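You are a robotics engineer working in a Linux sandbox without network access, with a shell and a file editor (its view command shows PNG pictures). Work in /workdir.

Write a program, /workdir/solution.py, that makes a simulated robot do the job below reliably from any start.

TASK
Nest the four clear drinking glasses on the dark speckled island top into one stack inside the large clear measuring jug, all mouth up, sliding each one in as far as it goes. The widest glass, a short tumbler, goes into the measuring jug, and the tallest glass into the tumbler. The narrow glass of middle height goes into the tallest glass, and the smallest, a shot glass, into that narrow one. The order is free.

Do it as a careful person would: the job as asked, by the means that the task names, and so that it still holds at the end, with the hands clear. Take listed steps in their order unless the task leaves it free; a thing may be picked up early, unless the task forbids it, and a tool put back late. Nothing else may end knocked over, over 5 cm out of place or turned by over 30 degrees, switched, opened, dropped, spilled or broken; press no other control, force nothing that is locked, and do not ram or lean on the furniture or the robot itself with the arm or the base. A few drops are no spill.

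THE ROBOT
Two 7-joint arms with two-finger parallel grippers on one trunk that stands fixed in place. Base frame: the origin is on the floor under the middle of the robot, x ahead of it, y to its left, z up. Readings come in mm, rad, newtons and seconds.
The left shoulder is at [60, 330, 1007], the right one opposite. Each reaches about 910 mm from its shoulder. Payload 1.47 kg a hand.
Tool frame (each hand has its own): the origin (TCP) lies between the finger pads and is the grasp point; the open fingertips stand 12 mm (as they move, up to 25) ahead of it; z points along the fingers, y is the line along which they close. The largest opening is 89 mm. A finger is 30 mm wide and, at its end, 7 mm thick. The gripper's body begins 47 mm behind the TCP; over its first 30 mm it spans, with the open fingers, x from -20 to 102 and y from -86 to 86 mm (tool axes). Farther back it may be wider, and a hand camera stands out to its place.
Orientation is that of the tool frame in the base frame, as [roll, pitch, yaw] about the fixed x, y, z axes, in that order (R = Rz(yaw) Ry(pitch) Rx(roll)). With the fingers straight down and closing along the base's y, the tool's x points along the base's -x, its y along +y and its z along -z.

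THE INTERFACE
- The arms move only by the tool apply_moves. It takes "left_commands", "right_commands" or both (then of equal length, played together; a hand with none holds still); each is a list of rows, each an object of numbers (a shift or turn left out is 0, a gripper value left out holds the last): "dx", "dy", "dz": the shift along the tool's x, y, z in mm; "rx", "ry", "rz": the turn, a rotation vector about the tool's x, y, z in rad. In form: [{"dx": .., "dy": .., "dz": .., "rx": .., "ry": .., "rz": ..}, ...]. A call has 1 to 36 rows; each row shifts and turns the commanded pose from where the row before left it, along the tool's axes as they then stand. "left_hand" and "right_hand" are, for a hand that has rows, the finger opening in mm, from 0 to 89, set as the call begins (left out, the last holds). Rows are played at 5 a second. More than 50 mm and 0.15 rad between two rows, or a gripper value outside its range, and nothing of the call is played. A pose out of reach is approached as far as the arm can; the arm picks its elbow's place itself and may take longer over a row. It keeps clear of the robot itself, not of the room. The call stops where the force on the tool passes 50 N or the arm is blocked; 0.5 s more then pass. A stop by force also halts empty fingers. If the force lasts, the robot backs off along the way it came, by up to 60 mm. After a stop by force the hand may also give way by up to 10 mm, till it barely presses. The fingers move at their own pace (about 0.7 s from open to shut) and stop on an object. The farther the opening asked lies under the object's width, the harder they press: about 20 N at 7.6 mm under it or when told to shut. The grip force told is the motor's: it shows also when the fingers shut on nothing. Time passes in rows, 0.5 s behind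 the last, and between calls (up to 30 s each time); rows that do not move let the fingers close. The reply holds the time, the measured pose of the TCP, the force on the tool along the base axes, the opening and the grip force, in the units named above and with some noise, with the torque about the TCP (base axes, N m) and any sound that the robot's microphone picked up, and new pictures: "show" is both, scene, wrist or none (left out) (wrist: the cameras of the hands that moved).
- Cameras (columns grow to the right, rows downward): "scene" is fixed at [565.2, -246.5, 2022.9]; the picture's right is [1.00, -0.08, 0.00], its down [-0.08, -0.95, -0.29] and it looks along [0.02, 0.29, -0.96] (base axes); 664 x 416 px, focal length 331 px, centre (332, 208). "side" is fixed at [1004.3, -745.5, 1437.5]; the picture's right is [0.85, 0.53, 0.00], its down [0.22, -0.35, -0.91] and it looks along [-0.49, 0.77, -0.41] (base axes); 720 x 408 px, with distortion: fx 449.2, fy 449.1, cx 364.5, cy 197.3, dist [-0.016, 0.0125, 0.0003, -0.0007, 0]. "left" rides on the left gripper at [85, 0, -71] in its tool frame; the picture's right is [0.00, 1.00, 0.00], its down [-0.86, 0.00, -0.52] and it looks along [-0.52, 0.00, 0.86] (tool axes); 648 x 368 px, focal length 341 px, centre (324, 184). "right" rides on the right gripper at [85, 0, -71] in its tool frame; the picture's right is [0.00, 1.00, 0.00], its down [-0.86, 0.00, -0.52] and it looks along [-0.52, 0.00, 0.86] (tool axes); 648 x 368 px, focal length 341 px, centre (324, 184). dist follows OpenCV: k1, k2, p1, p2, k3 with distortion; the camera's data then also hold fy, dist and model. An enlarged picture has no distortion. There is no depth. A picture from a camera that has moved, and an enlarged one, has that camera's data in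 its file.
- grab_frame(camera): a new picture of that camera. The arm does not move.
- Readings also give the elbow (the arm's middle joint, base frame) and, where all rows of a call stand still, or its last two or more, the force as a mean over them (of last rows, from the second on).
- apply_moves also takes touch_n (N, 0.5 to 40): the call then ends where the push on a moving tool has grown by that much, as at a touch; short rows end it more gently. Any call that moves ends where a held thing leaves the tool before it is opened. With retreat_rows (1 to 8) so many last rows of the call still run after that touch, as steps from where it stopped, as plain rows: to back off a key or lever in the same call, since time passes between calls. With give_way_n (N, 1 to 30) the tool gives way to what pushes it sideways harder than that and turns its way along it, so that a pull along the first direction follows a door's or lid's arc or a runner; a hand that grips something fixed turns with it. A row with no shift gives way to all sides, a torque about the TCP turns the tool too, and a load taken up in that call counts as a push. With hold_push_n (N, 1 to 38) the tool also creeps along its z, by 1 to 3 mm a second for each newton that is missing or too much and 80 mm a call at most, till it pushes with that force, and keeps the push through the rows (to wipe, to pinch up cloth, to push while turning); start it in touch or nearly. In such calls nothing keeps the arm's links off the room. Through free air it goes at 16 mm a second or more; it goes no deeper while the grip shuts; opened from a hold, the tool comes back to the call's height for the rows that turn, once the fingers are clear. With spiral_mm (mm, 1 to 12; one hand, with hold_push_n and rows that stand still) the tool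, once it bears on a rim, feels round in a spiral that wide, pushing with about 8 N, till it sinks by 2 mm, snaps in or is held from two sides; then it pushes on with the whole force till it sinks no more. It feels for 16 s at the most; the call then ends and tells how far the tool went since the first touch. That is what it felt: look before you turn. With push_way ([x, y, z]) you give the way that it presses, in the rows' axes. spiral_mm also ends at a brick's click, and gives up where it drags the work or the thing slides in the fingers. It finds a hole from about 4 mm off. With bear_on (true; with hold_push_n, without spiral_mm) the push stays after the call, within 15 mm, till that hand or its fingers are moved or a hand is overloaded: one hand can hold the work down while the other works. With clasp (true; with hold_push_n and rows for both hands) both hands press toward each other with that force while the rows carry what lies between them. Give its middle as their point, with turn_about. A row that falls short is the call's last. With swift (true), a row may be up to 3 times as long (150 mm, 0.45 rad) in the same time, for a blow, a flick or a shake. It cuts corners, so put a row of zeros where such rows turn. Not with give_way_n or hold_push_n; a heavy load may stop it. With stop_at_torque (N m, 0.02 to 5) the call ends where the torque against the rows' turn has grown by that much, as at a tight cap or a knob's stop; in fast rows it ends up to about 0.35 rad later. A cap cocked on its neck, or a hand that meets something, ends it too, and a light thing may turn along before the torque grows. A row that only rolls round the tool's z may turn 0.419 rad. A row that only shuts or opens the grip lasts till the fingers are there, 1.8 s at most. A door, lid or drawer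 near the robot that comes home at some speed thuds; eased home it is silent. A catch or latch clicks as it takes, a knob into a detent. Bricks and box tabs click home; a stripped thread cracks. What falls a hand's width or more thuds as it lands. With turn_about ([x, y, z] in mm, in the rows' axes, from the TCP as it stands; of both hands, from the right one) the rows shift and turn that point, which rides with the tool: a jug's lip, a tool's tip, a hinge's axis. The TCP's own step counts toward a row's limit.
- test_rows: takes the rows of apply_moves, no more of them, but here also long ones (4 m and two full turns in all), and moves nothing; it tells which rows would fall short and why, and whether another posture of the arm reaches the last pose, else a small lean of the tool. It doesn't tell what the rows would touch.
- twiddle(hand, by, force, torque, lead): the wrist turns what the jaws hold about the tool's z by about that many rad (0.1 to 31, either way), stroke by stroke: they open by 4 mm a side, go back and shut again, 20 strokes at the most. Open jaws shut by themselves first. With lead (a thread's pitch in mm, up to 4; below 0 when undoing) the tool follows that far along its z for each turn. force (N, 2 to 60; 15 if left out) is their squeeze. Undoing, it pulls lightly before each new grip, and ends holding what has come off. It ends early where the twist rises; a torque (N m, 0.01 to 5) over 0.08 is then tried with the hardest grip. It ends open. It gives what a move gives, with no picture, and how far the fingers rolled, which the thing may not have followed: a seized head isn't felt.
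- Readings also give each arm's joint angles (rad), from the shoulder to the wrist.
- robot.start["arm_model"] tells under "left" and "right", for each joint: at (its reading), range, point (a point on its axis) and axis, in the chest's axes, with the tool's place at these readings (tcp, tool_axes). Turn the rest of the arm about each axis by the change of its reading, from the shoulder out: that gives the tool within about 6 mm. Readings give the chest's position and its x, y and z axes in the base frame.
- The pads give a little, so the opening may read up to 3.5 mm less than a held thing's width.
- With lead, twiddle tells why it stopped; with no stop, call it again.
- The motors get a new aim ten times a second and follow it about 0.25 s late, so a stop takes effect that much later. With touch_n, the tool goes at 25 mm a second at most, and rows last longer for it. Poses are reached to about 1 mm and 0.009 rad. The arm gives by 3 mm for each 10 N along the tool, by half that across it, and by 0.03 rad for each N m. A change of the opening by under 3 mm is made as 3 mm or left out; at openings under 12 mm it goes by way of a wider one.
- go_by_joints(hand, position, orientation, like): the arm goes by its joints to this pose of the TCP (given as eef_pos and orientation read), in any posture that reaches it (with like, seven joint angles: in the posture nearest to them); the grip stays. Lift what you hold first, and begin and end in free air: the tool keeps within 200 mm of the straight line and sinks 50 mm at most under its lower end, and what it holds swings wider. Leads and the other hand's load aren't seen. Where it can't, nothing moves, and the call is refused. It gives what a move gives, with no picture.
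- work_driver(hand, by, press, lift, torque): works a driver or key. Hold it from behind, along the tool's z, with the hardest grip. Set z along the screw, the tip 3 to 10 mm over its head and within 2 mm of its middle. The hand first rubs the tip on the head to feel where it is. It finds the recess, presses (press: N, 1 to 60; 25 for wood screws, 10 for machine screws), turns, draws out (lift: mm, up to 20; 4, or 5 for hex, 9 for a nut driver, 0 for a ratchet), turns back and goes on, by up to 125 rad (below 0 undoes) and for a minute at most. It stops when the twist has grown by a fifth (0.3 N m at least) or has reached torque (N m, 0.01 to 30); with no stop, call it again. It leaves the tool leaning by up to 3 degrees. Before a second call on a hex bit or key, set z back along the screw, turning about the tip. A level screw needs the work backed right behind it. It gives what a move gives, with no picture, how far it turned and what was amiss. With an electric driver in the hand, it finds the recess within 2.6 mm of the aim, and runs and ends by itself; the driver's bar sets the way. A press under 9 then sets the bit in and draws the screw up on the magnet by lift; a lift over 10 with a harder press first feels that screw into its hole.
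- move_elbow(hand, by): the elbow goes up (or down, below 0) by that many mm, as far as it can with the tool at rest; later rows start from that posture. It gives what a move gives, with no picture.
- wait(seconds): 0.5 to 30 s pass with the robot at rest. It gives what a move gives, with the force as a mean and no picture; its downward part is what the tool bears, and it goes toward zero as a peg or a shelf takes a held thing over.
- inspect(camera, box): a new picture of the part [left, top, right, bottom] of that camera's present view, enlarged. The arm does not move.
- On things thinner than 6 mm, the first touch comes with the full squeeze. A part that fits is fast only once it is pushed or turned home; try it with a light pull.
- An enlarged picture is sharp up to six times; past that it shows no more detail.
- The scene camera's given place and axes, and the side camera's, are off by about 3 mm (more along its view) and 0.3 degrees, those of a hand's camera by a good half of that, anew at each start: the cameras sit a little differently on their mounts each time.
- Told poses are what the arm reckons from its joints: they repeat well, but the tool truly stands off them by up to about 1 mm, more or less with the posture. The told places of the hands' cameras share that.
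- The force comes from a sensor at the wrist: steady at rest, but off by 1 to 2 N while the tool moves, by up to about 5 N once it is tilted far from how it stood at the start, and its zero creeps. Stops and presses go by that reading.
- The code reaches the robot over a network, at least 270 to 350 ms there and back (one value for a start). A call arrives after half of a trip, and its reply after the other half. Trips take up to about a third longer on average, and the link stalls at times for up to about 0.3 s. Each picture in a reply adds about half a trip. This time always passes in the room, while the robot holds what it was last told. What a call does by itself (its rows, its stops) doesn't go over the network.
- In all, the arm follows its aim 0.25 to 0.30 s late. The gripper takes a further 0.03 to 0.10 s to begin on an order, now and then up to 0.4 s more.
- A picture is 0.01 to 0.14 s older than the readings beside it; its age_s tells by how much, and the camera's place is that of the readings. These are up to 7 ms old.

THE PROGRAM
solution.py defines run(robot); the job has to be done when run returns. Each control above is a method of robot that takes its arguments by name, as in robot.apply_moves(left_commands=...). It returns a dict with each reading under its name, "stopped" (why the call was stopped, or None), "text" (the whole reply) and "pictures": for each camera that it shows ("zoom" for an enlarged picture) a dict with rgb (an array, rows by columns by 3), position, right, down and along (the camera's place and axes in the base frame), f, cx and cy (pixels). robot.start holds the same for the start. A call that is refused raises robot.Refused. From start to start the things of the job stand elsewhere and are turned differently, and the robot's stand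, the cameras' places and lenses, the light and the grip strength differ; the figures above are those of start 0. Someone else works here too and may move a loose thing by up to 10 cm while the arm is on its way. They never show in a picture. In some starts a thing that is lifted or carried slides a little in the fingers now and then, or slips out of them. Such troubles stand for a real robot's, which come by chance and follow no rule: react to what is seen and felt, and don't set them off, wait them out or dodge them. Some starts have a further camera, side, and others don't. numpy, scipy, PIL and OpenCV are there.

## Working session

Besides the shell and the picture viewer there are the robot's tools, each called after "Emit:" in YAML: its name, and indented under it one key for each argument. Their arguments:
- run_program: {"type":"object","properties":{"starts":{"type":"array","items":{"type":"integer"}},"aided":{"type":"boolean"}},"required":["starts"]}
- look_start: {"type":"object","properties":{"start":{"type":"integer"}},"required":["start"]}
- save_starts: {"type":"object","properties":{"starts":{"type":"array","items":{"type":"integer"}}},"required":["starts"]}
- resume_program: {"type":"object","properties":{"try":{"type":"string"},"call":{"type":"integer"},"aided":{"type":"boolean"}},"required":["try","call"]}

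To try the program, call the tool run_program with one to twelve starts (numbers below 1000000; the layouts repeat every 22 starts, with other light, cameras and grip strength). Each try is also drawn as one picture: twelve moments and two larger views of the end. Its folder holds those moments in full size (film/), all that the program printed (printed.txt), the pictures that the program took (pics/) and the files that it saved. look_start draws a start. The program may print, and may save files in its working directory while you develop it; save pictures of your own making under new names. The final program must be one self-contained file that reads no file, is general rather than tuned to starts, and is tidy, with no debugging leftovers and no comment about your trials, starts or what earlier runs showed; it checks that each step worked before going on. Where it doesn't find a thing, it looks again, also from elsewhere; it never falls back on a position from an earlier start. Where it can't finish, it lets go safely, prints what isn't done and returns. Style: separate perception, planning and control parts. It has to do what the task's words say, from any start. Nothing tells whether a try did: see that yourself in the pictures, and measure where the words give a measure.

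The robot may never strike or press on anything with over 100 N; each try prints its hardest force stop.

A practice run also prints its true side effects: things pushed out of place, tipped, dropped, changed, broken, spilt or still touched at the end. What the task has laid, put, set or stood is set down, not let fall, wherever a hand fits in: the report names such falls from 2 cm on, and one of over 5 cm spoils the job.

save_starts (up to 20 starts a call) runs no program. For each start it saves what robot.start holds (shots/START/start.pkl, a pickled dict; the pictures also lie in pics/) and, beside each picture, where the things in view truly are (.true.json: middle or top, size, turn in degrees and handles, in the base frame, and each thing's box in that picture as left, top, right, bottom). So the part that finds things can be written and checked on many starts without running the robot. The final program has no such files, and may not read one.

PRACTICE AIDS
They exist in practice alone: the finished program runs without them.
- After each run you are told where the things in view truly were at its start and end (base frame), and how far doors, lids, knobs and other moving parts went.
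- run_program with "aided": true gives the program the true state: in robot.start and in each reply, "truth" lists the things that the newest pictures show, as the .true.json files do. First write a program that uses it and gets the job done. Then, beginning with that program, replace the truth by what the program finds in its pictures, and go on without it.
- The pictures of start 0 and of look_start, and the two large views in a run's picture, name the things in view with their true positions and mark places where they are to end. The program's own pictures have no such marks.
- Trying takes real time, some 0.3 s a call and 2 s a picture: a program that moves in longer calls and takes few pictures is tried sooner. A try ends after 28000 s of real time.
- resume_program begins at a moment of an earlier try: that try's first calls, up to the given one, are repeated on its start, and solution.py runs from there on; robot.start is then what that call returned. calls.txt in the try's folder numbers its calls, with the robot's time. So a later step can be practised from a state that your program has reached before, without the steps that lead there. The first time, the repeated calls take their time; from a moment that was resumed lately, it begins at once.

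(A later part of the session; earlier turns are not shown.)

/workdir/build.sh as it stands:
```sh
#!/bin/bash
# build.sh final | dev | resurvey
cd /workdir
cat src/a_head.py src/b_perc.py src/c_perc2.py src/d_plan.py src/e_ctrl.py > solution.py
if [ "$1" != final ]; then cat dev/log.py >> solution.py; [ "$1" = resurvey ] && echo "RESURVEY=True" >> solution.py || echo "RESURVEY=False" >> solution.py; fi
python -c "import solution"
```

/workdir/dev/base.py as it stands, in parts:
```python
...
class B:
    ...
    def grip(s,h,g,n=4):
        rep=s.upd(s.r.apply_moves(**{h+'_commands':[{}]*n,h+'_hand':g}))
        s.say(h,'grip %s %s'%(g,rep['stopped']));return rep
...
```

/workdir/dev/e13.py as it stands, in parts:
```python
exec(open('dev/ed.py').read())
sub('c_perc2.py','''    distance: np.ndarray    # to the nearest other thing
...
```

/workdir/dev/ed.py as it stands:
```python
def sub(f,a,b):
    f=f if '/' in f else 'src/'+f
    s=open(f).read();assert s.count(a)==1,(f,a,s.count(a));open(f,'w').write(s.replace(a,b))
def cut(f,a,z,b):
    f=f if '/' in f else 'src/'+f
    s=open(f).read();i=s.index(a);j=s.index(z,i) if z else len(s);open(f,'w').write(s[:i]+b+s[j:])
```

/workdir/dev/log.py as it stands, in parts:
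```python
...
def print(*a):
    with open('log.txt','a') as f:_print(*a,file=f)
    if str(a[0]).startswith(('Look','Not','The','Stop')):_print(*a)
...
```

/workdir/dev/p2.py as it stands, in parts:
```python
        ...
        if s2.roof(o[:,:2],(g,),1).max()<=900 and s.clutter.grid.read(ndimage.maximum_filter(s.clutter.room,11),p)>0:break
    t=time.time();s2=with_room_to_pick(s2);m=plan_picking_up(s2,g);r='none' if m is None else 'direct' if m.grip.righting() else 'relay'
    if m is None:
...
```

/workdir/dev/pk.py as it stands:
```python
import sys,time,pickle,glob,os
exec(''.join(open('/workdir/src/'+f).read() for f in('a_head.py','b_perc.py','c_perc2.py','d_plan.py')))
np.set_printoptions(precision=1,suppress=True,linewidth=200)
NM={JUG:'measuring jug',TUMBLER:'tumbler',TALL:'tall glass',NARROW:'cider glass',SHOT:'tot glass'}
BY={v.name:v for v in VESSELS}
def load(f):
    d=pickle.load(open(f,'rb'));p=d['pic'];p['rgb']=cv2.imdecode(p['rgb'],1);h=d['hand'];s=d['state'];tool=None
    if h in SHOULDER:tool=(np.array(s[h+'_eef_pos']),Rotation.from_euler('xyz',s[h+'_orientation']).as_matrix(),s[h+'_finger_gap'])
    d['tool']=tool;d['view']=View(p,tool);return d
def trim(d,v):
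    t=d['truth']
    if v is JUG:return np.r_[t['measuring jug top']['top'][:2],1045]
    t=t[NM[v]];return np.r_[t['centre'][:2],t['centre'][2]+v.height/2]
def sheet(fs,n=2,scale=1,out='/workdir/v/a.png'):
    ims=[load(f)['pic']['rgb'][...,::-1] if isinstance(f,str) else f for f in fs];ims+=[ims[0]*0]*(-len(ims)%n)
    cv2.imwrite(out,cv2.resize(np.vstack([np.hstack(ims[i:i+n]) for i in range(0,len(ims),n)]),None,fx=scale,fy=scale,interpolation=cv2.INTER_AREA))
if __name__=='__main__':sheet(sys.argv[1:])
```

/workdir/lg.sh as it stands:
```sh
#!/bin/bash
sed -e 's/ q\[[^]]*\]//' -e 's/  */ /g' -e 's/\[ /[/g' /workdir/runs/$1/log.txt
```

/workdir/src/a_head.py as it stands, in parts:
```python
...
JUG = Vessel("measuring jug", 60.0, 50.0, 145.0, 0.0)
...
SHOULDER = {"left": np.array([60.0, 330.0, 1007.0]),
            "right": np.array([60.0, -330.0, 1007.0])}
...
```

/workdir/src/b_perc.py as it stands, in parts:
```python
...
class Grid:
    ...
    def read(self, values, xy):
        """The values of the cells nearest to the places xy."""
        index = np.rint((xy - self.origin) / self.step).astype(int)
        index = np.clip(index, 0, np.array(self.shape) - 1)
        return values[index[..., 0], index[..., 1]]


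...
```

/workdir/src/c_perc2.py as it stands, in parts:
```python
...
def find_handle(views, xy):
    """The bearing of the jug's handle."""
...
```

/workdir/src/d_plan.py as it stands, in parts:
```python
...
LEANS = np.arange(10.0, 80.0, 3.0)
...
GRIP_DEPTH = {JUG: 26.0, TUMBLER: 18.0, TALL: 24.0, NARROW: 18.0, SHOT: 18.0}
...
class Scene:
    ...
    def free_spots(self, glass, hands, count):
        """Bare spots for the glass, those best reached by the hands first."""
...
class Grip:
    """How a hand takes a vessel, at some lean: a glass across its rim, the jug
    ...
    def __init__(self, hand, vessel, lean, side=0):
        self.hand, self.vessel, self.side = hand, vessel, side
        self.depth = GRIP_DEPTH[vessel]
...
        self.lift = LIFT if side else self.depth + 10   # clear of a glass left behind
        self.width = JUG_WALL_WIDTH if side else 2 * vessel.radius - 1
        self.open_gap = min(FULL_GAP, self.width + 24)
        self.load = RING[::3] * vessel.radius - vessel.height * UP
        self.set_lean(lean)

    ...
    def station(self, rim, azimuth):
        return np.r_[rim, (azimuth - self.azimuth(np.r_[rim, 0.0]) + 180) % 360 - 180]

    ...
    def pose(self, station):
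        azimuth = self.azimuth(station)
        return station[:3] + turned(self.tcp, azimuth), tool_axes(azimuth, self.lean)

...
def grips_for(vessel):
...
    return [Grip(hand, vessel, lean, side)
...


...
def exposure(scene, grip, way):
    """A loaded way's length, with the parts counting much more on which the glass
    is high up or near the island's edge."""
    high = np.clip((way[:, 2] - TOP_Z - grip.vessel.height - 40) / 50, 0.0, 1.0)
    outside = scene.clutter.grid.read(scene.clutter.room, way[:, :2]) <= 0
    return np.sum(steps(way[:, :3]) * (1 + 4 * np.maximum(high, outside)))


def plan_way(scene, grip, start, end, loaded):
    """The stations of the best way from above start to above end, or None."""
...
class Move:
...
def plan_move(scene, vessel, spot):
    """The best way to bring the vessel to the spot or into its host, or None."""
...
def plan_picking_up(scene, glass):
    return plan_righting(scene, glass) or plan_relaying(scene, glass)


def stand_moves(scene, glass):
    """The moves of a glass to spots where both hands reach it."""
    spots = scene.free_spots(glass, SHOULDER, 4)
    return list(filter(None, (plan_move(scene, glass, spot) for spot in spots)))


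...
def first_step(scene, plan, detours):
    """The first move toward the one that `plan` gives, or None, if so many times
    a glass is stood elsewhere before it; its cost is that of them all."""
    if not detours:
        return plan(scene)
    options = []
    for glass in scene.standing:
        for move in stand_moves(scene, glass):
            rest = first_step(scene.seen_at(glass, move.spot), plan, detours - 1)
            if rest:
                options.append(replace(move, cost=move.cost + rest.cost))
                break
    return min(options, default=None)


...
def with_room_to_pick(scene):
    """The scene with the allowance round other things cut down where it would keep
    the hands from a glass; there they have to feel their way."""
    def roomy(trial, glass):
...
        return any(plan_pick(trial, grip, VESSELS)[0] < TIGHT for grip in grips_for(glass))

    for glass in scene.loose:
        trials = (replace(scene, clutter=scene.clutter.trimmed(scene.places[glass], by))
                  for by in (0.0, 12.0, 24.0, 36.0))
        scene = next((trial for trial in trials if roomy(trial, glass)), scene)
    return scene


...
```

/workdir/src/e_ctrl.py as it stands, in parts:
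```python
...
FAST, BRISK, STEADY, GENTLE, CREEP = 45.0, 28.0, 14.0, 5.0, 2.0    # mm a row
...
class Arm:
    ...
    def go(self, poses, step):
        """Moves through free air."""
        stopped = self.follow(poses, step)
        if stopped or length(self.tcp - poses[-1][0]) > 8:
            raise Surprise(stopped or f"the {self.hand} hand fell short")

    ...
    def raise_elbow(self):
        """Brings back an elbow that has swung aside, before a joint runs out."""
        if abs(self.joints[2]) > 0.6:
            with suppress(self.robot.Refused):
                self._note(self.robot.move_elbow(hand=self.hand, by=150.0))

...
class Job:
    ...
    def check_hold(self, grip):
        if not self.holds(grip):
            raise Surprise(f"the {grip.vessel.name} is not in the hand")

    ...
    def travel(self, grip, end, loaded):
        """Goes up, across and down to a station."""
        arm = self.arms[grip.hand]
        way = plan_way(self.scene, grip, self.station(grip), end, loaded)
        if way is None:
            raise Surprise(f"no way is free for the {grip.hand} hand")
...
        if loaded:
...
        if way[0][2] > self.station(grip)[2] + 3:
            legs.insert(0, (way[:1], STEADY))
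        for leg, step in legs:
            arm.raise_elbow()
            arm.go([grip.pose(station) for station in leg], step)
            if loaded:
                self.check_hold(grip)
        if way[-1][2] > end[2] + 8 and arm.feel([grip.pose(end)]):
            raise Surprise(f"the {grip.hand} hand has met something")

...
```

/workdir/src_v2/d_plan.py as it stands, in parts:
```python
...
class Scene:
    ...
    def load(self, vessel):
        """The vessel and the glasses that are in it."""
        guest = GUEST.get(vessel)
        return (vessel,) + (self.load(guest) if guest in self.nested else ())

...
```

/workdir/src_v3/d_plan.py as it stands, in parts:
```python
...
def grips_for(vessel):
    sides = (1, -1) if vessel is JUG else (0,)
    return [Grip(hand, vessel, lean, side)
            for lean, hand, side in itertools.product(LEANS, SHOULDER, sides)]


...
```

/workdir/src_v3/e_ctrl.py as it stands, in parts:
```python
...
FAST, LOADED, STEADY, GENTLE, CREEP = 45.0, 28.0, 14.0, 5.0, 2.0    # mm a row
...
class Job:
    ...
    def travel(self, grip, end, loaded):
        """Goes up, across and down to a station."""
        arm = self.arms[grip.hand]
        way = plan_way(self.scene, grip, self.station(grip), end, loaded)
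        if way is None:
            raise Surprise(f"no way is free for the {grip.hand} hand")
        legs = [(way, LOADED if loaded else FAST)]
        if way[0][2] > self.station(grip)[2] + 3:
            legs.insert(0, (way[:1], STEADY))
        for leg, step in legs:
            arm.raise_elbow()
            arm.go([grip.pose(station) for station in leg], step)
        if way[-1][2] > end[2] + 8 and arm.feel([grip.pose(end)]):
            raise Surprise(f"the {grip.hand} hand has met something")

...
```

```bash
cd /workdir && cat > dev/e14.py <<'EOF'
exec(open('dev/ed.py').read())
sub('d_plan.py','''    def roomy(trial, glass):
''','''    def roomy(trial, glass):
        if glass in scene.lying:
            return plan_picking_up(trial, glass) is not None
''')
sub('d_plan.py','''    for glass in scene.standing:
        trials =''','''    for glass in scene.loose:
        trials =''')
sub('d_plan.py','''        self.depth = GRIP_DEPTH[vessel]
''','''        self.depth = GRIP_DEPTH[vessel]
        if side:                # the inner finger has to pass over the rim behind
            self.depth = min(self.depth, 47 / np.tan(np.radians(lean)))
''')
sub('d_plan.py','''    sides = (1, -1) if vessel is JUG else (0,)
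    return [Grip(hand, vessel, lean, side)
            for lean, hand, side in itertools.product(LEANS, SHOULDER, sides)]''','''    leans, sides = (LEANS[LEANS < 65], (1, -1)) if vessel is JUG else (LEANS, (0,))
    return [Grip(hand, vessel, lean, side)
            for lean, hand, side in itertools.product(leans, SHOULDER, sides)]''')
cut('e_ctrl.py','        legs = [(way, LOADED','        if way[-1][2] > end','''        legs = [(way, FAST)]
        if loaded:
            legs = [(leg, STEADY) for leg in np.array_split(way, len(way) // 12 + 1)]
        if way[0][2] > self.station(grip)[2] + 3:
            legs.insert(0, (way[:1], STEADY))
        for leg, step in legs:
            arm.raise_elbow()
            arm.go([grip.pose(station) for station in leg], step)
            if loaded:
                self.check_hold(grip)
''')
s=open('src/e_ctrl.py').read().replace('LOADED','BRISK');open('src/e_ctrl.py','w').write(s)
s=open('dev/p2.py').read().replace("t=time.time();m=","t=time.time();s2=with_room_to_pick(s2);m=");open('dev/p2.py','w').write(s)
EOF
python dev/e14.py && export OMP_NUM_THREADS=1 && python dev/scenes.py make && ( (for k in 0 5 7 9; do python dev/p1.py one $k; done) > /tmp/a1 & timeout 420 python -u dev/p2.py 1 > /tmp/a2; wait); cat /tmp/a1 /tmp/a2; ./build.sh dev
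```

```text
[0, 1, 2, 3, 4, 5, 6, 7, 8, 9, 10, 11, 12, 13, 14, 15, 16, 17, 18, 19, 20, 21]
(True, ['l:meas* L61 c43 lo26 hi0', 'l:tumb L55 c85 lo208 hi206', 'l:tall L64 c99 lo440 hi201', 'l:narr L67 c93 lo312 hi214', 'r:shot* L61 c35 lo390 hi0', 'l:shot L64 c59 lo196 hi214'])
(True, ['l:meas* L64 c38 lo68 hi0', 'r:shot* L52 c17 lo292 hi157', 'l:meas* L64 c42 lo72 hi0', 'r:tumb L31 c58 lo150 hi245', 'r:tall L37 c33 lo11 hi207', 'r:narr L55 c33 lo397 hi240', 'r:shot L34 c61 lo135 hi192'])
(True, ['l:meas* L31 c102 lo67 hi0', 'r:shot* L67 c13 lo129 hi599', 'l:meas* L31 c92 lo72 hi0', 'l:tumb L37 c55 lo427 hi221', 'l:tall L43 c121 lo103 hi200', 'l:narr L43 c24 lo365 hi227', 'l:shot L40 c60 lo149 hi203'])
(True, ['r:meas* L19 c119 lo110 hi0', 'r:shot* L55 c25 lo516 hi123', 'r:meas* L22 c51 lo109 hi0', 'r:tumb L22 c54 lo196 hi259', 'r:tall L28 c122 lo139 hi199', 'r:narr L49 c95 lo445 hi228', 'r:shot L25 c61 lo135 hi205'])
15 tumbler [ 913 -230] r 859 skew 35 jug 182 -71 clut 40.0 6s
10 narrow glass [561 -47] r 575 skew -94 jug 123 -87 clut 264.0 2s
1 narrow glass [694 -23] r 704 skew -96 jug 130 -108 clut 192.0 2s
21 tall glass [679  17] r 693 skew 89 jug 107 115 clut 146.0 5s
8 shot glass [814 100] r 788 skew 146 jug 118 -156 clut 84.0 0s
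3 tumbler [550  83] r 549 skew 56 jug 103 83 clut 127.0 7s
3 tumbler [521  70] r 529 skew -103 jug 114 -94 clut 157.0 7s
11 narrow glass [624 102] r 608 skew 45 jug 103 121 clut 68.0 15s
4 tumbler [832 118] r 801 skew 36 jug 158 100 clut 67.0 7s
1 narrow glass [693  -2] r 713 skew -97 jug 120 -98 clut 174.0 3s
Counter({'relay': 25, 'direct': 23, 'none': 10, 'detour': 2}) [ 2.3  6.1 14.5]
```

```bash
cd /workdir && cat > dev/e15.py <<'EOF'
exec(open('dev/ed.py').read())
sub('d_plan.py','''    """The moves of a glass to spots where both hands reach it."""
    spots = scene.free_spots(glass, SHOULDER, 4)
    return list(filter(None, (plan_move(scene, glass, spot) for spot in spots)))
''','''    """The moves of a glass to spots where both hands reach it, the best first."""
    spots = scene.free_spots(glass, SHOULDER, 4)
    moves = list(filter(None, (plan_move(scene, glass, spot) for spot in spots)))
    for move in moves:
        way = plan_way(scene, move.grip, move.pick[2], move.put[0], True)
        move.cost += 0.005 * exposure(scene, move.grip, way)
    return sorted(moves)
''')
EOF
python dev/e15.py && export OMP_NUM_THREADS=1 && ( (for k in 0 5; do python dev/p1.py one $k; done) > /tmp/a1 & (for k in 7 9; do python dev/p1.py one $k; done) > /tmp/a2; wait); cat /tmp/a1 /tmp/a2; ./build.sh dev
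```

```text
(True, ['l:meas* L61 c43 lo26 hi0', 'l:tumb L55 c85 lo208 hi206', 'l:tall L64 c99 lo440 hi201', 'l:narr L67 c93 lo312 hi214', 'r:shot* L61 c35 lo281 hi0', 'l:shot L64 c59 lo94 hi215'])
(True, ['l:meas* L64 c38 lo68 hi0', 'r:shot* L52 c17 lo292 hi157', 'l:meas* L64 c42 lo72 hi0', 'r:tumb L31 c58 lo150 hi245', 'r:tall L37 c33 lo11 hi207', 'r:narr L55 c33 lo397 hi240', 'r:shot L34 c61 lo135 hi192'])
(True, ['l:meas* L31 c102 lo67 hi0', 'r:shot* L67 c13 lo120 hi254', 'l:meas* L31 c92 lo72 hi0', 'l:tumb L37 c87 lo209 hi218', 'l:tall L43 c121 lo103 hi200', 'l:narr L43 c24 lo365 hi227', 'l:shot L40 c44 lo163 hi217'])
(True, ['r:meas* L19 c119 lo110 hi0', 'r:shot* L55 c25 lo401 hi0', 'r:meas* L22 c51 lo109 hi0', 'r:tumb L22 c54 lo242 hi227', 'r:tall L28 c97 lo137 hi200', 'r:narr L49 c95 lo480 hi214', 'r:shot L25 c61 lo47 hi205'])
```

Emit:
run_program:
  starts: [78,79,80,81,82,83,84,85,86,87,92,93]
  aided: true

```text
start 78: the program ran to its end; ended at 290 s after 134 calls; force stops 0; side effects: none; picture: runs/021_start78/film.png
truly, at the start (base frame, mm): tumbler middle [535.0, -10.0, 950.0], turned 76.0 degrees; measuring jug top [770.0, 61.0, 904.0], turned 178.0 degrees; tall glass middle [524.0, -332.0, 970.0], turned -119.0 degrees; tumbler top [535.0, -10.0, 908.0], turned 76.0 degrees; cider glass middle [586.0, 487.0, 955.0], turned -180.0 degrees; tall glass top [524.0, -332.0, 908.0], turned -119.0 degrees; tot glass middle [855.0, -145.0, 938.0], turned -157.0 degrees; cider glass top [586.0, 487.0, 908.0], turned -180.0 degrees
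truly, at the end (base frame, mm): tumbler middle [774.0, 53.0, 954.0], turned 104.0 degrees; measuring jug top [770.0, 60.0, 904.0], turned 177.0 degrees; tall glass middle [774.0, 54.0, 989.0], turned -85.0 degrees; tumbler top [774.0, 53.0, 912.0], turned 104.0 degrees; cider glass middle [774.0, 54.0, 996.0], turned 136.0 degrees; tall glass top [774.0, 53.0, 927.0], turned -85.0 degrees; tot glass middle [774.0, 54.0, 1020.0], turned -153.0 degrees; cider glass top [774.0, 54.0, 949.0], turned 136.0 degrees
truly, parts that move: string drawer slides from 0 (shut) to 257 (open) mm: 0 at the start, 0 to 0 on the way, 0 at the end; napkin drawer slides from 0 (shut) to 257 (open) mm: 0 at the start, 0 to 0 on the way, 0 at the end

start 79: the program ran to its end; ended at 286 s after 134 calls; force stops 0; side effects: none; picture: runs/021_start79/film.png
truly, at the start (base frame, mm): tumbler middle [592.0, 190.0, 950.0], turned -29.0 degrees; measuring jug top [789.0, 67.0, 904.0], turned 0.0 degrees; tall glass middle [605.0, 12.0, 970.0], turned -40.0 degrees; tumbler top [592.0, 190.0, 908.0], turned -29.0 degrees; cider glass middle [559.0, 333.0, 955.0], turned -80.0 degrees; tall glass top [605.0, 12.0, 908.0], turned -40.0 degrees; tot glass middle [886.0, -142.0, 938.0], turned 53.0 degrees; cider glass top [559.0, 333.0, 908.0], turned -80.0 degrees
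truly, at the end (base frame, mm): tumbler middle [789.0, 71.0, 954.0], turned -34.0 degrees; measuring jug top [789.0, 67.0, 904.0], turned 0.0 degrees; tall glass middle [790.0, 72.0, 989.0], turned -29.0 degrees; tumbler top [789.0, 71.0, 912.0], turned -34.0 degrees; cider glass middle [790.0, 72.0, 996.0], turned -99.0 degrees; tall glass top [789.0, 71.0, 927.0], turned -29.0 degrees; tot glass middle [790.0, 73.0, 1020.0], turned 46.0 degrees; cider glass top [789.0, 71.0, 949.0], turned -99.0 degrees
truly, parts that move: string drawer slides from 0 (shut) to 257 (open) mm: 0 at the start, 0 to 0 on the way, 0 at the end; napkin drawer slides from 0 (shut) to 257 (open) mm: 0 at the start, 0 to 0 on the way, 0 at the end; baking spoon drawer slides from 0 (shut) to 257 (open) mm: 0 at the start, 0 to 0 on the way, 0 at the end

start 80: the program ran to its end; ended at 356 s after 169 calls; force stops 0; side effects: none; picture: runs/021_start80/film.png
truly, at the start (base frame, mm): tumbler middle [578.0, -292.0, 950.0], turned -174.0 degrees; measuring jug top [550.0, -491.0, 904.0], turned 117.0 degrees; tall glass middle [221.0, -675.0, 970.0], turned 3.0 degrees; tumbler top [578.0, -292.0, 908.0], turned -174.0 degrees; cider glass middle [791.0, -123.0, 955.0], turned 168.0 degrees; tall glass top [221.0, -675.0, 908.0], turned 3.0 degrees; tot glass middle [438.0, -613.0, 938.0], turned 113.0 degrees; cider glass top [791.0, -123.0, 908.0], turned 168.0 degrees
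truly, at the end (base frame, mm): tumbler middle [564.0, -495.0, 954.0], turned -133.0 degrees; measuring jug top [550.0, -491.0, 904.0], turned 117.0 degrees; tall glass middle [564.0, -495.0, 989.0], turned 49.0 degrees; cider glass middle [564.0, -495.0, 995.0], turned 152.0 degrees; tall glass top [564.0, -495.0, 927.0], turned 49.0 degrees; tot glass middle [564.0, -495.0, 1019.0], turned 151.0 degrees; cider glass top [564.0, -495.0, 948.0], turned 152.0 degrees; measuring jug middle [544.0, -478.0, 972.0], turned 117.0 degrees
truly, parts that move: string drawer slides from 0 (shut) to 257 (open) mm: 0 at the start, 0 to 0 on the way, 0 at the end; baking spoon drawer slides from 0 (shut) to 257 (open) mm: 0 at the start, 0 to 0 on the way, 0 at the end; napkin drawer slides from 0 (shut) to 257 (open) mm: 0 at the start, 0 to 0 on the way, 0 at the end
Looking again: the jug is not seen round the tumbler.

start 81: the program ran to its end; ended at 290 s after 136 calls; force stops 0; side effects: none; picture: runs/021_start81/film.png
truly, at the start (base frame, mm): tumbler middle [638.0, 112.0, 950.0], turned -5.0 degrees; measuring jug top [843.0, -62.0, 904.0], turned 86.0 degrees; tall glass middle [713.0, -167.0, 970.0], turned 61.0 degrees; tumbler top [638.0, 112.0, 908.0], turned -5.0 degrees; cider glass middle [604.0, 383.0, 955.0], turned -3.0 degrees; tall glass top [713.0, -167.0, 908.0], turned 61.0 degrees; tot glass middle [800.0, -230.0, 938.0], turned 180.0 degrees; cider glass top [604.0, 383.0, 908.0], turned -3.0 degrees
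truly, at the end (base frame, mm): tumbler middle [849.0, -59.0, 954.0], turned -27.0 degrees; measuring jug top [842.0, -61.0, 904.0], turned 85.0 degrees; tall glass middle [850.0, -58.0, 989.0], turned 66.0 degrees; tumbler top [849.0, -59.0, 912.0], turned -27.0 degrees; cider glass middle [850.0, -58.0, 996.0], turned -36.0 degrees; tall glass top [849.0, -59.0, 927.0], turned 66.0 degrees; tot glass middle [850.0, -58.0, 1020.0], turned -144.0 degrees; cider glass top [849.0, -58.0, 949.0], turned -36.0 degrees
truly, parts that move: string drawer slides from 0 (shut) to 257 (open) mm: 0 at the start, 0 to 0 on the way, 0 at the end; baking spoon drawer slides from 0 (shut) to 257 (open) mm: 0 at the start, 0 to 0 on the way, 0 at the end; napkin drawer slides from 0 (shut) to 257 (open) mm: 0 at the start, 0 to 0 on the way, 0 at the end

start 82: the program ran to its end; ended at 285 s after 131 calls; force stops 0; side effects: none; picture: runs/021_start82/film.png
truly, at the start (base frame, mm): tumbler middle [520.0, 180.0, 950.0], turned 125.0 degrees; measuring jug top [719.0, 38.0, 904.0], turned 63.0 degrees; tall glass middle [547.0, -301.0, 970.0], turned -100.0 degrees; tumbler top [520.0, 180.0, 908.0], turned 125.0 degrees; cider glass middle [634.0, 223.0, 955.0], turned -24.0 degrees; tall glass top [547.0, -301.0, 908.0], turned -100.0 degrees; tot glass middle [739.0, -119.0, 938.0], turned -5.0 degrees; cider glass top [634.0, 223.0, 908.0], turned -24.0 degrees
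truly, at the end (base frame, mm): tumbler middle [719.0, 35.0, 954.0], turned 119.0 degrees; measuring jug top [717.0, 38.0, 904.0], turned 60.0 degrees; tall glass middle [719.0, 34.0, 989.0], turned -71.0 degrees; tumbler top [719.0, 35.0, 912.0], turned 119.0 degrees; cider glass middle [719.0, 34.0, 996.0], turned -37.0 degrees; tall glass top [719.0, 35.0, 927.0], turned -71.0 degrees; tot glass middle [719.0, 33.0, 1019.0], turned -3.0 degrees; cider glass top [719.0, 34.0, 949.0], turned -37.0 degrees
truly, parts that move: string drawer slides from 0 (shut) to 257 (open) mm: 0 at the start, 0 to 0 on the way, 0 at the end; baking spoon drawer slides from 0 (shut) to 257 (open) mm: 0 at the start, 0 to 0 on the way, 0 at the end

start 83: the program ran to its end; ended at 432 s after 200 calls; force stops 0; side effects: none; picture: runs/021_start83/film.png
truly, at the start (base frame, mm): tumbler middle [625.0, 102.0, 950.0], turned 177.0 degrees; measuring jug top [813.0, -89.0, 904.0], turned -60.0 degrees; tall glass middle [539.0, 4.0, 970.0], turned 7.0 degrees; tumbler top [625.0, 102.0, 908.0], turned 177.0 degrees; cider glass middle [540.0, 503.0, 955.0], turned 112.0 degrees; tall glass top [539.0, 4.0, 908.0], turned 7.0 degrees; tot glass middle [670.0, -200.0, 938.0], turned 180.0 degrees; cider glass top [540.0, 503.0, 908.0], turned 112.0 degrees
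truly, at the end (base frame, mm): tumbler middle [812.0, -95.0, 954.0], turned -171.0 degrees; tall glass middle [812.0, -95.0, 989.0], turned -9.0 degrees; tumbler top [812.0, -95.0, 912.0], turned -171.0 degrees; cider glass middle [812.0, -95.0, 995.0], turned 25.0 degrees; tall glass top [812.0, -95.0, 927.0], turned -9.0 degrees; tot glass middle [812.0, -95.0, 1018.0], turned -155.0 degrees; cider glass top [812.0, -95.0, 948.0], turned 25.0 degrees
truly, parts that move: string drawer slides from 0 (shut) to 257 (open) mm: 0 at the start, 0 to 0 on the way, 0 at the end; napkin drawer slides from 0 (shut) to 257 (open) mm: 0 at the start, 0 to 0 on the way, 0 at the end; baking spoon drawer slides from 0 (shut) to 257 (open) mm: 0 at the start, 0 to 0 on the way, 0 at the end
Looking again: the narrow glass does not go in.

start 84: the program ran to its end; ended at 373 s after 179 calls; force stops 0; side effects: none; picture: runs/021_start84/film.png
truly, at the start (base frame, mm): tumbler middle [602.0, 302.0, 950.0], turned -178.0 degrees; measuring jug top [772.0, 65.0, 904.0], turned -55.0 degrees; tall glass middle [514.0, -309.0, 970.0], turned 118.0 degrees; tumbler top [602.0, 302.0, 908.0], turned -178.0 degrees; cider glass middle [510.0, 566.0, 955.0], turned 28.0 degrees; tall glass top [514.0, -309.0, 908.0], turned 118.0 degrees; tot glass middle [845.0, -125.0, 938.0], turned 24.0 degrees; cider glass top [510.0, 566.0, 908.0], turned 28.0 degrees
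truly, at the end (base frame, mm): tumbler middle [773.0, 65.0, 954.0], turned 163.0 degrees; measuring jug top [772.0, 65.0, 904.0], turned -55.0 degrees; tall glass middle [773.0, 65.0, 989.0], turned 152.0 degrees; tumbler top [773.0, 65.0, 912.0], turned 163.0 degrees; cider glass middle [773.0, 65.0, 996.0], turned -24.0 degrees; tall glass top [773.0, 65.0, 927.0], turned 152.0 degrees; tot glass middle [773.0, 64.0, 1020.0], turned 49.0 degrees; cider glass top [773.0, 65.0, 949.0], turned -24.0 degrees
Looking again: the narrow glass has slid in the fingers.

start 85: the program ran to its end; ended at 288 s after 132 calls; force stops 0; side effects: none; picture: runs/021_start85/film.png
truly, at the start (base frame, mm): tumbler middle [513.0, -7.0, 950.0], turned 115.0 degrees; measuring jug top [723.0, -45.0, 904.0], turned 15.0 degrees; tall glass middle [548.0, -329.0, 970.0], turned 133.0 degrees; tumbler top [513.0, -7.0, 908.0], turned 115.0 degrees; cider glass middle [606.0, 459.0, 955.0], turned -27.0 degrees; tall glass top [548.0, -329.0, 908.0], turned 133.0 degrees; tot glass middle [905.0, -129.0, 938.0], turned -113.0 degrees; cider glass top [606.0, 459.0, 908.0], turned -27.0 degrees
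truly, at the end (base frame, mm): tumbler middle [721.0, -46.0, 954.0], turned 109.0 degrees; measuring jug top [723.0, -45.0, 904.0], turned 15.0 degrees; tall glass middle [721.0, -45.0, 989.0], turned 156.0 degrees; tumbler top [721.0, -46.0, 912.0], turned 109.0 degrees; cider glass middle [721.0, -45.0, 996.0], turned -65.0 degrees; tall glass top [721.0, -46.0, 927.0], turned 156.0 degrees; tot glass middle [720.0, -45.0, 1020.0], turned -102.0 degrees; cider glass top [721.0, -45.0, 949.0], turned -65.0 degrees
truly, parts that move: string drawer slides from 0 (shut) to 257 (open) mm: 0 at the start, 0 to 0 on the way, 0 at the end; baking spoon drawer slides from 0 (shut) to 257 (open) mm: 0 at the start, 0 to 0 on the way, 0 at the end; napkin drawer slides from 0 (shut) to 257 (open) mm: 0 at the start, 0 to 0 on the way, 0 at the end

start 86: the program ran to its end; ended at 272 s after 124 calls; force stops 0; side effects: none; picture: runs/021_start86/film.png
truly, at the start (base frame, mm): tumbler middle [520.0, 93.0, 950.0], turned -102.0 degrees; measuring jug top [713.0, -131.0, 904.0], turned 26.0 degrees; tall glass middle [562.0, -38.0, 970.0], turned -120.0 degrees; tumbler top [520.0, 93.0, 908.0], turned -102.0 degrees; cider glass middle [603.0, 220.0, 955.0], turned 108.0 degrees; tall glass top [562.0, -38.0, 908.0], turned -120.0 degrees; tot glass middle [885.0, -187.0, 938.0], turned -157.0 degrees; cider glass top [603.0, 220.0, 908.0], turned 108.0 degrees
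truly, at the end (base frame, mm): tumbler middle [715.0, -130.0, 954.0], turned -135.0 degrees; measuring jug top [713.0, -132.0, 904.0], turned 25.0 degrees; tall glass middle [716.0, -130.0, 989.0], turned -134.0 degrees; tumbler top [715.0, -130.0, 912.0], turned -135.0 degrees; cider glass middle [716.0, -130.0, 996.0], turned 80.0 degrees; tall glass top [715.0, -130.0, 927.0], turned -134.0 degrees; tot glass middle [716.0, -130.0, 1019.0], turned -173.0 degrees; cider glass top [716.0, -130.0, 949.0], turned 80.0 degrees
truly, parts that move: string drawer slides from 0 (shut) to 257 (open) mm: 0 at the start, 0 to 0 on the way, 0 at the end

start 87: the program ran to its end; ended at 298 s after 143 calls; force stops 0; side effects: none; picture: runs/021_start87/film.png
truly, at the start (base frame, mm): tumbler middle [523.0, -63.0, 950.0], turned 8.0 degrees; measuring jug top [745.0, -67.0, 904.0], turned -1.0 degrees; tall glass middle [644.0, -204.0, 970.0], turned 36.0 degrees; tumbler top [523.0, -63.0, 908.0], turned 8.0 degrees; cider glass middle [523.0, 389.0, 955.0], turned 31.0 degrees; tall glass top [644.0, -204.0, 908.0], turned 36.0 degrees; tot glass middle [902.0, -153.0, 938.0], turned -145.0 degrees; cider glass top [523.0, 389.0, 908.0], turned 31.0 degrees
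truly, at the end (base frame, mm): tumbler middle [741.0, -71.0, 954.0], turned 10.0 degrees; measuring jug top [745.0, -67.0, 904.0], turned -1.0 degrees; tall glass middle [741.0, -71.0, 989.0], turned 46.0 degrees; tumbler top [741.0, -71.0, 912.0], turned 10.0 degrees; cider glass middle [740.0, -71.0, 996.0], turned -23.0 degrees; tall glass top [741.0, -71.0, 927.0], turned 46.0 degrees; tot glass middle [740.0, -71.0, 1020.0], turned -168.0 degrees; cider glass top [741.0, -71.0, 949.0], turned -23.0 degrees
truly, parts that move: string drawer slides from 0 (shut) to 257 (open) mm: 0 at the start, 0 to 0 on the way, 0 at the end; baking spoon drawer slides from 0 (shut) to 257 (open) mm: 0 at the start, 0 to 0 on the way, 0 at the end; napkin drawer slides from 0 (shut) to 257 (open) mm: 0 at the start, 0 to 0 on the way, 0 at the end

start 92: the program ran to its end; ended at 424 s after 192 calls; force stops 0; side effects: none; picture: runs/021_start92/film.png
truly, at the start (base frame, mm): tumbler middle [528.0, 75.0, 950.0], turned -174.0 degrees; measuring jug top [862.0, -37.0, 904.0], turned 137.0 degrees; tall glass middle [513.0, -231.0, 970.0], turned -46.0 degrees; tumbler top [528.0, 75.0, 908.0], turned -174.0 degrees; cider glass middle [503.0, 483.0, 955.0], turned 78.0 degrees; tall glass top [513.0, -231.0, 908.0], turned -46.0 degrees; tot glass middle [736.0, -173.0, 938.0], turned 72.0 degrees; cider glass top [503.0, 483.0, 908.0], turned 78.0 degrees
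truly, at the end (base frame, mm): tumbler middle [868.0, -34.0, 954.0], turned 162.0 degrees; measuring jug top [861.0, -37.0, 904.0], turned 137.0 degrees; tall glass middle [868.0, -34.0, 989.0], turned -38.0 degrees; tumbler top [868.0, -34.0, 912.0], turned 162.0 degrees; cider glass middle [868.0, -34.0, 996.0], turned -7.0 degrees; tall glass top [868.0, -34.0, 927.0], turned -38.0 degrees; tot glass middle [868.0, -34.0, 1019.0], turned 100.0 degrees; cider glass top [868.0, -34.0, 949.0], turned -7.0 degrees
truly, parts that move: string drawer slides from 0 (shut) to 257 (open) mm: 0 at the start, 0 to 0 on the way, 0 at the end; baking spoon drawer slides from 0 (shut) to 257 (open) mm: 0 at the start, 0 to 0 on the way, 0 at the end; napkin drawer slides from 0 (shut) to 257 (open) mm: 0 at the start, 0 to 0 on the way, 0 at the end
Looking again: the left hand fell short.

start 93: the program ran to its end; ended at 495 s after 233 calls; force stops 0; side effects: none; picture: runs/021_start93/film.png
truly, at the start (base frame, mm): tumbler middle [620.0, 53.0, 950.0], turned -70.0 degrees; measuring jug top [789.0, -196.0, 904.0], turned 95.0 degrees; tall glass middle [727.0, -327.0, 970.0], turned 130.0 degrees; tumbler top [620.0, 53.0, 908.0], turned -70.0 degrees; cider glass middle [647.0, 311.0, 955.0], turned 108.0 degrees; tall glass top [727.0, -327.0, 908.0], turned 130.0 degrees; tot glass middle [896.0, -100.0, 938.0], turned -173.0 degrees; cider glass top [647.0, 311.0, 908.0], turned 108.0 degrees
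truly, at the end (base frame, mm): tumbler middle [774.0, -198.0, 954.0], turned -91.0 degrees; measuring jug top [775.0, -198.0, 904.0], turned 117.0 degrees; tall glass middle [774.0, -198.0, 989.0], turned 140.0 degrees; tumbler top [774.0, -198.0, 912.0], turned -91.0 degrees; cider glass middle [773.0, -198.0, 996.0], turned 65.0 degrees; tall glass top [774.0, -198.0, 927.0], turned 140.0 degrees; tot glass middle [773.0, -198.0, 1020.0], turned 172.0 degrees; cider glass top [774.0, -198.0, 949.0], turned 65.0 degrees
truly, parts that move: string drawer slides from 0 (shut) to 257 (open) mm: 0 at the start, 0 to 0 on the way, 0 at the end; baking spoon drawer slides from 0 (shut) to 257 (open) mm: 0 at the start, 0 to 0 on the way, 0 at the end; napkin drawer slides from 0 (shut) to 257 (open) mm: 0 at the start, 0 to 0 on the way, 0 at the end
Looking again: stopped in row 6 (right hand): the held thing left the tool; the commanded pose is now the measured one.
```

```bash
cd /workdir && ./lg.sh 021_start83 | grep -B30 -A1 "Looking again" | cut -c1-160; echo; ./lg.sh 021_start84 | grep -B6 "Looking again" | cut -c1-160; echo; grep -B26 "Looking again" runs/021_start92/log.txt | sed -e 's/  */ /g' -e 's/gap.*q\[/q[/' -e 's/HELD.*//' | cut -c1-160; echo; ./lg.sh 021_start93 | grep -E "MOVE|jug now|measuring jug moved|Looking" | cut -c1-170; ./lg.sh 021_start80 | grep -B3 "Looking again" | cut -c1-160
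```

```text
 84 t190.1 lift/view l [532.2 499.1 1013.9] gap 53.5/26 F[0. 0.5 -0.1] HELD [-3.4 0.1 -0.2] tilt 0
 held [-0.8 -0.1 2. ] tilt 0.4
 85 t192.5 lift/go l [529. 499. 1041.2] gap 53.5/26 F[0.2 0. -1.7] HELD [-3.1 0.1 0.5] tilt 1
 86 t193.7 lift/view l [528.2 499.7 1041.5] gap 53.5/25 F[0.1 0.2 -1.8] HELD [-2.3 0.2 0.2] tilt 1
 held [-0.8 -0.1 0. ] tilt 0.4
 87 t197.1 travel/go l [536.7 396.8 1041.1] gap 53.5/25 F[0.1 0.1 -1.8] HELD [-3.3 0.1 -0.4] tilt 1
 88 t199.8 travel/go l [546.6 283.4 1042. ] gap 53.5/26 F[0.4 0.1 -1.8] HELD [-3.3 0.4 -0.3] tilt 1
 89 t202.6 travel/go l [555. 168.3 1042. ] gap 53.5/26 F[0.4 0.1 -2. ] HELD [-2.4 0.5 -0.3] tilt 1
 90 t205.4 travel/go l [565.2 55.5 1042.2] gap 53.5/26 F[0.3 0.4 -1.8] HELD [-3.2 0.7 -0.5] tilt 1
 91 t208.0 travel/go l [655.3 2.4 1041. ] gap 53.5/25 F[0.1 0.4 -1.6] HELD [-2.8 -0.2 -0.3] tilt 1
 92 t212.5 travel/go l [755.2 -56.7 1190.4] gap 53.5/25 F[0.6 0.4 -1.7] HELD [-2.4 1.4 0.3] tilt 1
 93 t213.6 aim/view l [755.2 -56.5 1190.2] gap 53.5/26 F[0.4 0.4 -1.8] HELD [-3.2 0.8 -0.5] tilt 1
 held [-0.1 0.6 0. ] tilt 2.6
 locate tall glass moved 4.1 err [2.3 -0.9]
 94 t215.7 aim/go l [800.1 -84.5 1185.3] gap 53.5/26 F[0.1 0.5 -1.6] HELD [-3.1 0.8 -0.6] tilt 1
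 95 t217.7 nest/feel l [800.3 -85.1 1172.9] gap 53.5/26 F[0.7 0.6 -1.1] HELD [-3.5 1.2 -0.2] tilt 2 STOP touch
 96 t219.2 travel/go l [800.3 -84.8 1191.6] gap 53.5/26 F[0.4 0.4 -1.9] HELD [-2.9 0.1 0.1] tilt 1
 97 t221.1 travel/go l [756. -59.3 1189.7] gap 53.5/26 F[0.4 0.6 -1.7] HELD [-3.8 0.2 -0. ] tilt 1
 98 t222.2 aim/view l [756.1 -59.4 1190.1] gap 53.5/26 F[0.4 0.3 -1.9] HELD [-3.9 0.2 0.6] tilt 2
 held [-0.1 0.6 0. ] tilt 2.0
 locate tall glass moved 2.2 err [0.3 -0.1]
 99 t224.6 aim/go l [798.6 -83.9 1184.6] gap 53.5/26 F[0.2 0.4 -1.9] HELD [-3.2 0. 0.1] tilt 1
100 t226.5 nest/feel l [798.2 -84.2 1173.2] gap 53.5/26 F[0.7 0.2 -0.4] HELD [-3.9 -0. -0.5] tilt 2 STOP touch
101 t228.1 travel/go l [798.6 -84.6 1190.3] gap 53.5/26 F[0.6 0.3 -1.9] HELD [-3.6 0.6 -0.6] tilt 2
102 t229.8 travel/go l [754.7 -59.1 1191. ] gap 53.5/26 F[0.8 0.6 -2. ] HELD [-3.9 1. -0.3] tilt 2
103 t230.9 aim/view l [754.2 -58.2 1190.8] gap 53.5/26 F[0.6 0.2 -1.9] HELD [-3.5 1.4 -0.1] tilt 2
 held [-0.1 0.6 0. ] tilt 2.9
 locate tall glass moved 0.6 err [1.4 -0.7]
104 t233.0 aim/go l [798.2 -83.3 1185.1] gap 53.5/26 F[0.4 0.7 -2. ] HELD [-3.9 0.1 -0.4] tilt 2
105 t235.0 nest/feel l [798.2 -83.9 1173. ] gap 53.5/26 F[0.7 1. 0.2] HELD [-4.2 0.6 -0.3] tilt 2 STOP touch
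Looking again: the narrow glass does not go in.
106 t236.8 travel/go l [798.5 -84.7 1190.2] gap 53.5/26 F[0.4 0.3 -1.7] HELD [-4.4 0.3 0.5] tilt 2

 82 t186.1 grasp/set_gap l [506.5 563.5 1018.7] gap 51.2/26 F[-0.7 -0.3 0. ] HELD [-1.1 0.6 -0.3] tilt 0
 83 t187.1 lift/view l [506.5 563.5 1018.7] gap 51.2/26 F[-0.7 -0.4 0.2] HELD [-1.1 0.6 -0.3] tilt 0
 held [0.6 -0.8 0. ] tilt 0.0
 84 t189.4 lift/go l [503.7 561.5 1046.2] gap 51.2/26 F[-0.6 -0.7 -1.5] HELD [2.7 -0.2 -15.8] tilt 0
 85 t190.5 lift/view l [503.8 561.5 1045.9] gap 51.2/26 F[-0.5 -0.7 -1.6] HELD [2.6 -0.2 -15.5] tilt 0
 held [3.4 0.6 -14. ] tilt 0.2
Looking again: the narrow glass has slid in the fingers.

MOVE left narrow glass L73 s0 sk26,0 c64 $22 cpu 14
 75 t172.3 use/park r [ 320.1 -548.7 1261. ] q[-0.5 -0.6 -0.1 1.8 -0.1 1.6 0.1]
 76 t173.8 approach/set_q[-0.5 -0.6 -0.1 1.8 -0.1 1.6 0.1]
 77 t176.5 swing/go l [ 472.8 452.6 1150.8] q[-1. -1. 0.7 2.7 -0.4 0.1 1. ]
 78 t178.6 travel/raise_elbow l [ 473. 452.6 1150.8] q[-0.3 -0.7 0.2 2.6 -1.4 0.5 1.7]
 79 t179.8 travel/go l [ 474.3 452.8 1117.2] q[-0.3 -0.7 0.2 2.7 -1.5 0.5 1.8]
 80 t183.1 travel/feel l [ 472.7 452.3 1060.3] q[-0.4 -0.6 0.2 2.7 -1.7 0.5 2.1]
 81 t184.2 take/view l [ 472.8 452.4 1060.6] q[-0.4 -0.6 0.2 2.7 -1.7 0.5 2.1]
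 locate narrow glass moved 0.1 err [-0. -0.9]
 82 t188.0 grasp/feel l [ 494.4 473. 1012.6] q[-0.4 -0.4 0.2 2.7 -2. 0.6 2.4]
 83 t189.8 grasp/set_q[-0.4 -0.4 0.2 2.7 -2. 0.6 2.4] 
 84 t190.9 lift/view l [ 493.9 472.9 1012.8] q[-0.4 -0.4 0.2 2.7 -2. 0.6 2.4] 
 held [ 0.6 -0.1 0. ] tilt 0.7
 85 t193.4 lift/go l [ 492. 471. 1040.6] q[-0.4 -0.5 0.2 2.7 -1.9 0.6 2.2] 
 86 t194.5 lift/view l [ 492. 470.7 1040.4] q[-0.4 -0.5 0.2 2.7 -1.9 0.6 2.2] 
 held [ 0.6 -0.1 0. ] tilt 0.4
 87 t197.9 travel/go l [ 527.5 364.2 1041.2] q[-0.2 -0.5 0.2 2.6 -2.2 0.4 2.4] 
 88 t200.8 travel/go l [ 567.2 245.8 1040.9] q[ 0. -0.3 0.1 2.4 -2.6 0.3 2.7] 
 89 t203.6 travel/go l [ 610.5 128.6 1041.7] q[ 0.3 -0. 0.1 2.2 -3. 0.3 3.1] 
 90 t208.6 travel/go l [ 696.8 61.6 1068.7] q[ 2.4 -0.7 -1.8 1.8 -2.4 0.4 1.8] 
 91 t210.3 travel/raise_elbow l [ 696.7 62.2 1068.4] q[ 2.7 -0.4 -2.3 1.7 -2.6 0.2 2.4] 
 92 t214.5 travel/go l [ 808.5 -3.1 1188.9] q[ 2.9 -0.9 -2.1 1.1 -1.5 0.4 0.9] 
 93 t215.7 aim/view l [ 808.3 -2.9 1189.1] q[ 2.9 -0.9 -2.1 1.1 -1.5 0.4 0.9] 
 held [ 0.6 -0.8 0. ] tilt 0.5
 locate tall glass moved 3.8 err [-0.6 0.4]
 94 t218.5 aim/go l [ 839. -19.1 1186.6] q[ 3.1 -1.1 -1.8 0.8 -1.7 0.5 0.7] 
Looking again: the left hand fell short.

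MOVE left measuring jug[720 -194] L64 s-1 sk-16,-13 c38 $23 cpu 15
 locate measuring jug moved 3.4 err [-0.9 -1.1]
 38 t 81.6 let_go/set_gap l [667.9 -221.8 1054.1] gap 17.3/0 F[0.3 0.3 0.7] [measuring jug now [704 -177 972 0 0]]
 locate measuring jug moved 14.3 err [-2. -1.2]
MOVE right shot glass[605 -69] L55 s0 sk-26,0 c9 $32 cpu 18
Looking again: stopped in row 6 (right hand): the held thing left the tool; the commanded pose is now the measured one.
MOVE right shot glass[840 2] L46 s0 sk0,-8 c7 $27 cpu 30
MOVE left measuring jug[788 -197] L64 s-1 sk0,-2 c55 $13 cpu 31
 locate measuring jug moved 1.8 err [-1.4 -0.8]
114 t243.5 let_go/set_gap l [741.4 -235.1 1052. ] gap 17.6/0 F[0.2 0.1 1.2] [measuring jug now [769 -184 973 0 0]]
 locate measuring jug moved 11.5 err [-0.3 -1.2]
MOVE right tumbler L28 s0 sk0,8 c87 $13 cpu 32
 locate measuring jug moved 4.0 err [2.1 2. ]
MOVE right tall glass L34 s0 sk0,0 c25 $11 cpu 34
MOVE right narrow glass L58 s0 sk-8,0 c24 $16 cpu 35
MOVE right shot glass L46 s0 sk-8,0 c26 $12 cpu 36
 53 t115.0 co/check_placed r [521.2 -480.7 1126.2] gap 72.9/0 F[-0.3 0.4 -0.3]
 54 t116.1 check_placed/view r [521.4 -480.7 1126.2] gap 72.9/0 F[-0.3 0.2 -0.3]
 locate tumbler moved 3.8 err [-0.4 -0.1]
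Looking again: the jug is not seen round the tumbler.
```

```bash
cd /workdir && cat > dev/t17.py <<'EOF'
exec(open('/workdir/dev/scenes.py').read())
for r in sorted(glob.glob('runs/01[7-9]_*')+glob.glob('runs/02*')):
    if 'measuring jug[' not in open(r+'/log.txt').read():continue
    o=[]
    for f in sorted(glob.glob(r+'/p*.pkl')):
        if 'look_at' in f or 'overview' in f:continue
        d=load(f)
        if d['grip'][1]!='measuring jug' or not d['truth']:continue
        t=d['truth']['measuring jug top'];k=f.split('_',2)[2][:-4]
        o.append(('| L%d s%d '%d['grip'][2:] if k=='take' else '')+'%s %d'%(k[:4],t['yaw']%360)+(' (%d)'%find_handle([d['view']],np.array(t['top'][:2])) if k!='lift' else ''))
    print(r[5:],*o)
fs=sorted(glob.glob('runs/021_start83/p*_aim.pkl'))[2:4];sheet(fs,2,1.3)
EOF
python dev/t17.py; ./lg.sh 021_start93 | sed -n '/^MOVE left meas/,/let_go/p' | cut -c1-130 | grep -E "HELD|let_go"
```

```text
017_start49 | L40 s-1 take 95 (38) lift 95 lift 96 chec 95 (280) | L37 s-1 take 95 (192) lift 97 lift 97 chec 97 (280)
017_start51 | L31 s1 take 317 (322) lift 316 lift 316 chec 317 (320) | L31 s-1 take 317 (316) lift 316 lift 316 chec 315 (314)
017_start53 | L19 s-1 take 0 (0) lift 359 lift 0 chec 0 (0) | L19 s-1 take 0 (0) lift 358 lift 359 chec 0 (358)
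018_start51 | L31 s1 take 317 (322) lift 316 lift 316 chec 317 (320) | L31 s-1 take 317 (316) lift 316 lift 316 chec 315 (314)
018_start53 | L19 s-1 take 0 (0) lift 359 lift 0 chec 0 (358) | L22 s1 take 0 (4) lift 1 lift 0 chec 5 (8)
018_start7 | L31 s-1 take 317 (316) lift 315 lift 315 chec 302 (300) | L31 s1 take 302 (304) lift 304 lift 304 chec 305 (306)
019_start44 | L64 s1 take 33 (302) lift 24 lift 25
020_start66 | L58 s1 take 33 (302) lift 28 lift 28 chec 27 (282)
020_start71 | L76 s-1 take 95 (314) | L67 s-1 take 94 (320) | L64 s1 take 94 (332) lift 88 lift 88 chec 87 (270) | L61 s-1 take 87 (316) lift 97 lift 97 chec 97 (288)
020_start73 | L31 s-1 take 317 (316) lift 317 lift 317 chec 315 (314) | L31 s-1 take 315 (314) lift 314 lift 314 chec 313 (312)
020_start75 | L19 s-1 take 0 (0) lift 358 lift 359 chec 359 (0) | L19 s-1 take 359 (0) lift 356 lift 357 chec 357 (356)
021_start93 | L64 s-1 take 95 (326) lift 103 lift 102 chec 109 (296) | L64 s-1 take 109 (318) lift 117 lift 117 chec 118 (306)
 32 t 72.1 grasp/set_gap l [735.5 -224.1 1047.2] gap 7.7/28 F[1. 0.7 1.6] HELD [-7.9 -0.5 -0.3] tilt 1
 33 t 73.2 lift/view l [735.5 -224.1 1047.2] gap 7.7/28 F[1. 0.7 1.9] HELD [-8. -0.5 -0.3] tilt 1
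 34 t 74.8 lift/go l [733.1 -221.7 1060.4] gap 7.2/28 F[0.2 0. -1.1] HELD [-8.8 -9.8 -4.5] tilt 3
 35 t 75.8 lift/view l [733.1 -221.6 1061. ] gap 7.2/27 F[0.2 0.1 -1. ] HELD [-8.8 -9.9 -4.1] tilt 3
 36 t 77.8 travel/go l [667.4 -222. 1061.3] gap 6.7/28 F[0.4 0.1 -0.9] HELD [-13.6 -9. -6.4] tilt 3
 37 t 80.2 lower/feel l [667.3 -222.2 1053.3] gap 6.7/28 F[0.8 0.1 -0.1] HELD [-13.3 -6.6 -4.4] tilt 2 STOP touch
 38 t 81.6 let_go/set_gap l [667.9 -221.8 1054.1] gap 17.3/0 F[0.3 0.3 0.7] [measuring jug now [704 -177 972 0 0]]
107 t231.6 grasp/set_gap l [661.2 -229.7 1047.2] gap 7.7/28 F[1.2 1.1 1.7] HELD [-7.1 1.3 0.7] tilt 2
108 t232.7 lift/view l [661.2 -229.7 1047.2] gap 7.7/28 F[1.1 1.1 2.2] HELD [-7.1 1.3 0.7] tilt 2
109 t234.2 lift/go l [660. -228.9 1059.9] gap 7.2/28 F[0.5 0.7 -0.8] HELD [-9.6 -9.5 -4. ] tilt 3
110 t235.3 lift/view l [660.2 -228.7 1060.3] gap 7.2/27 F[0.4 0.7 -1.1] HELD [-9. -9.2 -4.4] tilt 3
111 t237.4 travel/raise_elbow l [660.4 -228.7 1061. ] gap 7.2/27 F[0.4 0.7 -0.9] HELD [-9.9 -9.9 -4.1] tilt 3
112 t239.5 travel/go l [742.4 -235.4 1060.9] gap 7.2/28 F[0.6 0.7 -0.9] HELD [-9.5 -8.7 -4. ] tilt 3
113 t242.1 lower/feel l [741.8 -235.5 1050.9] gap 7.2/28 F[0.3 0.7 0.4] HELD [-9. -6.9 -3. ] tilt 2 STOP touch
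114 t243.5 let_go/set_gap l [741.4 -235.1 1052. ] gap 17.6/0 F[0.2 0.1 1.2] [measuring jug now [769 -184 973 0 0]]
```

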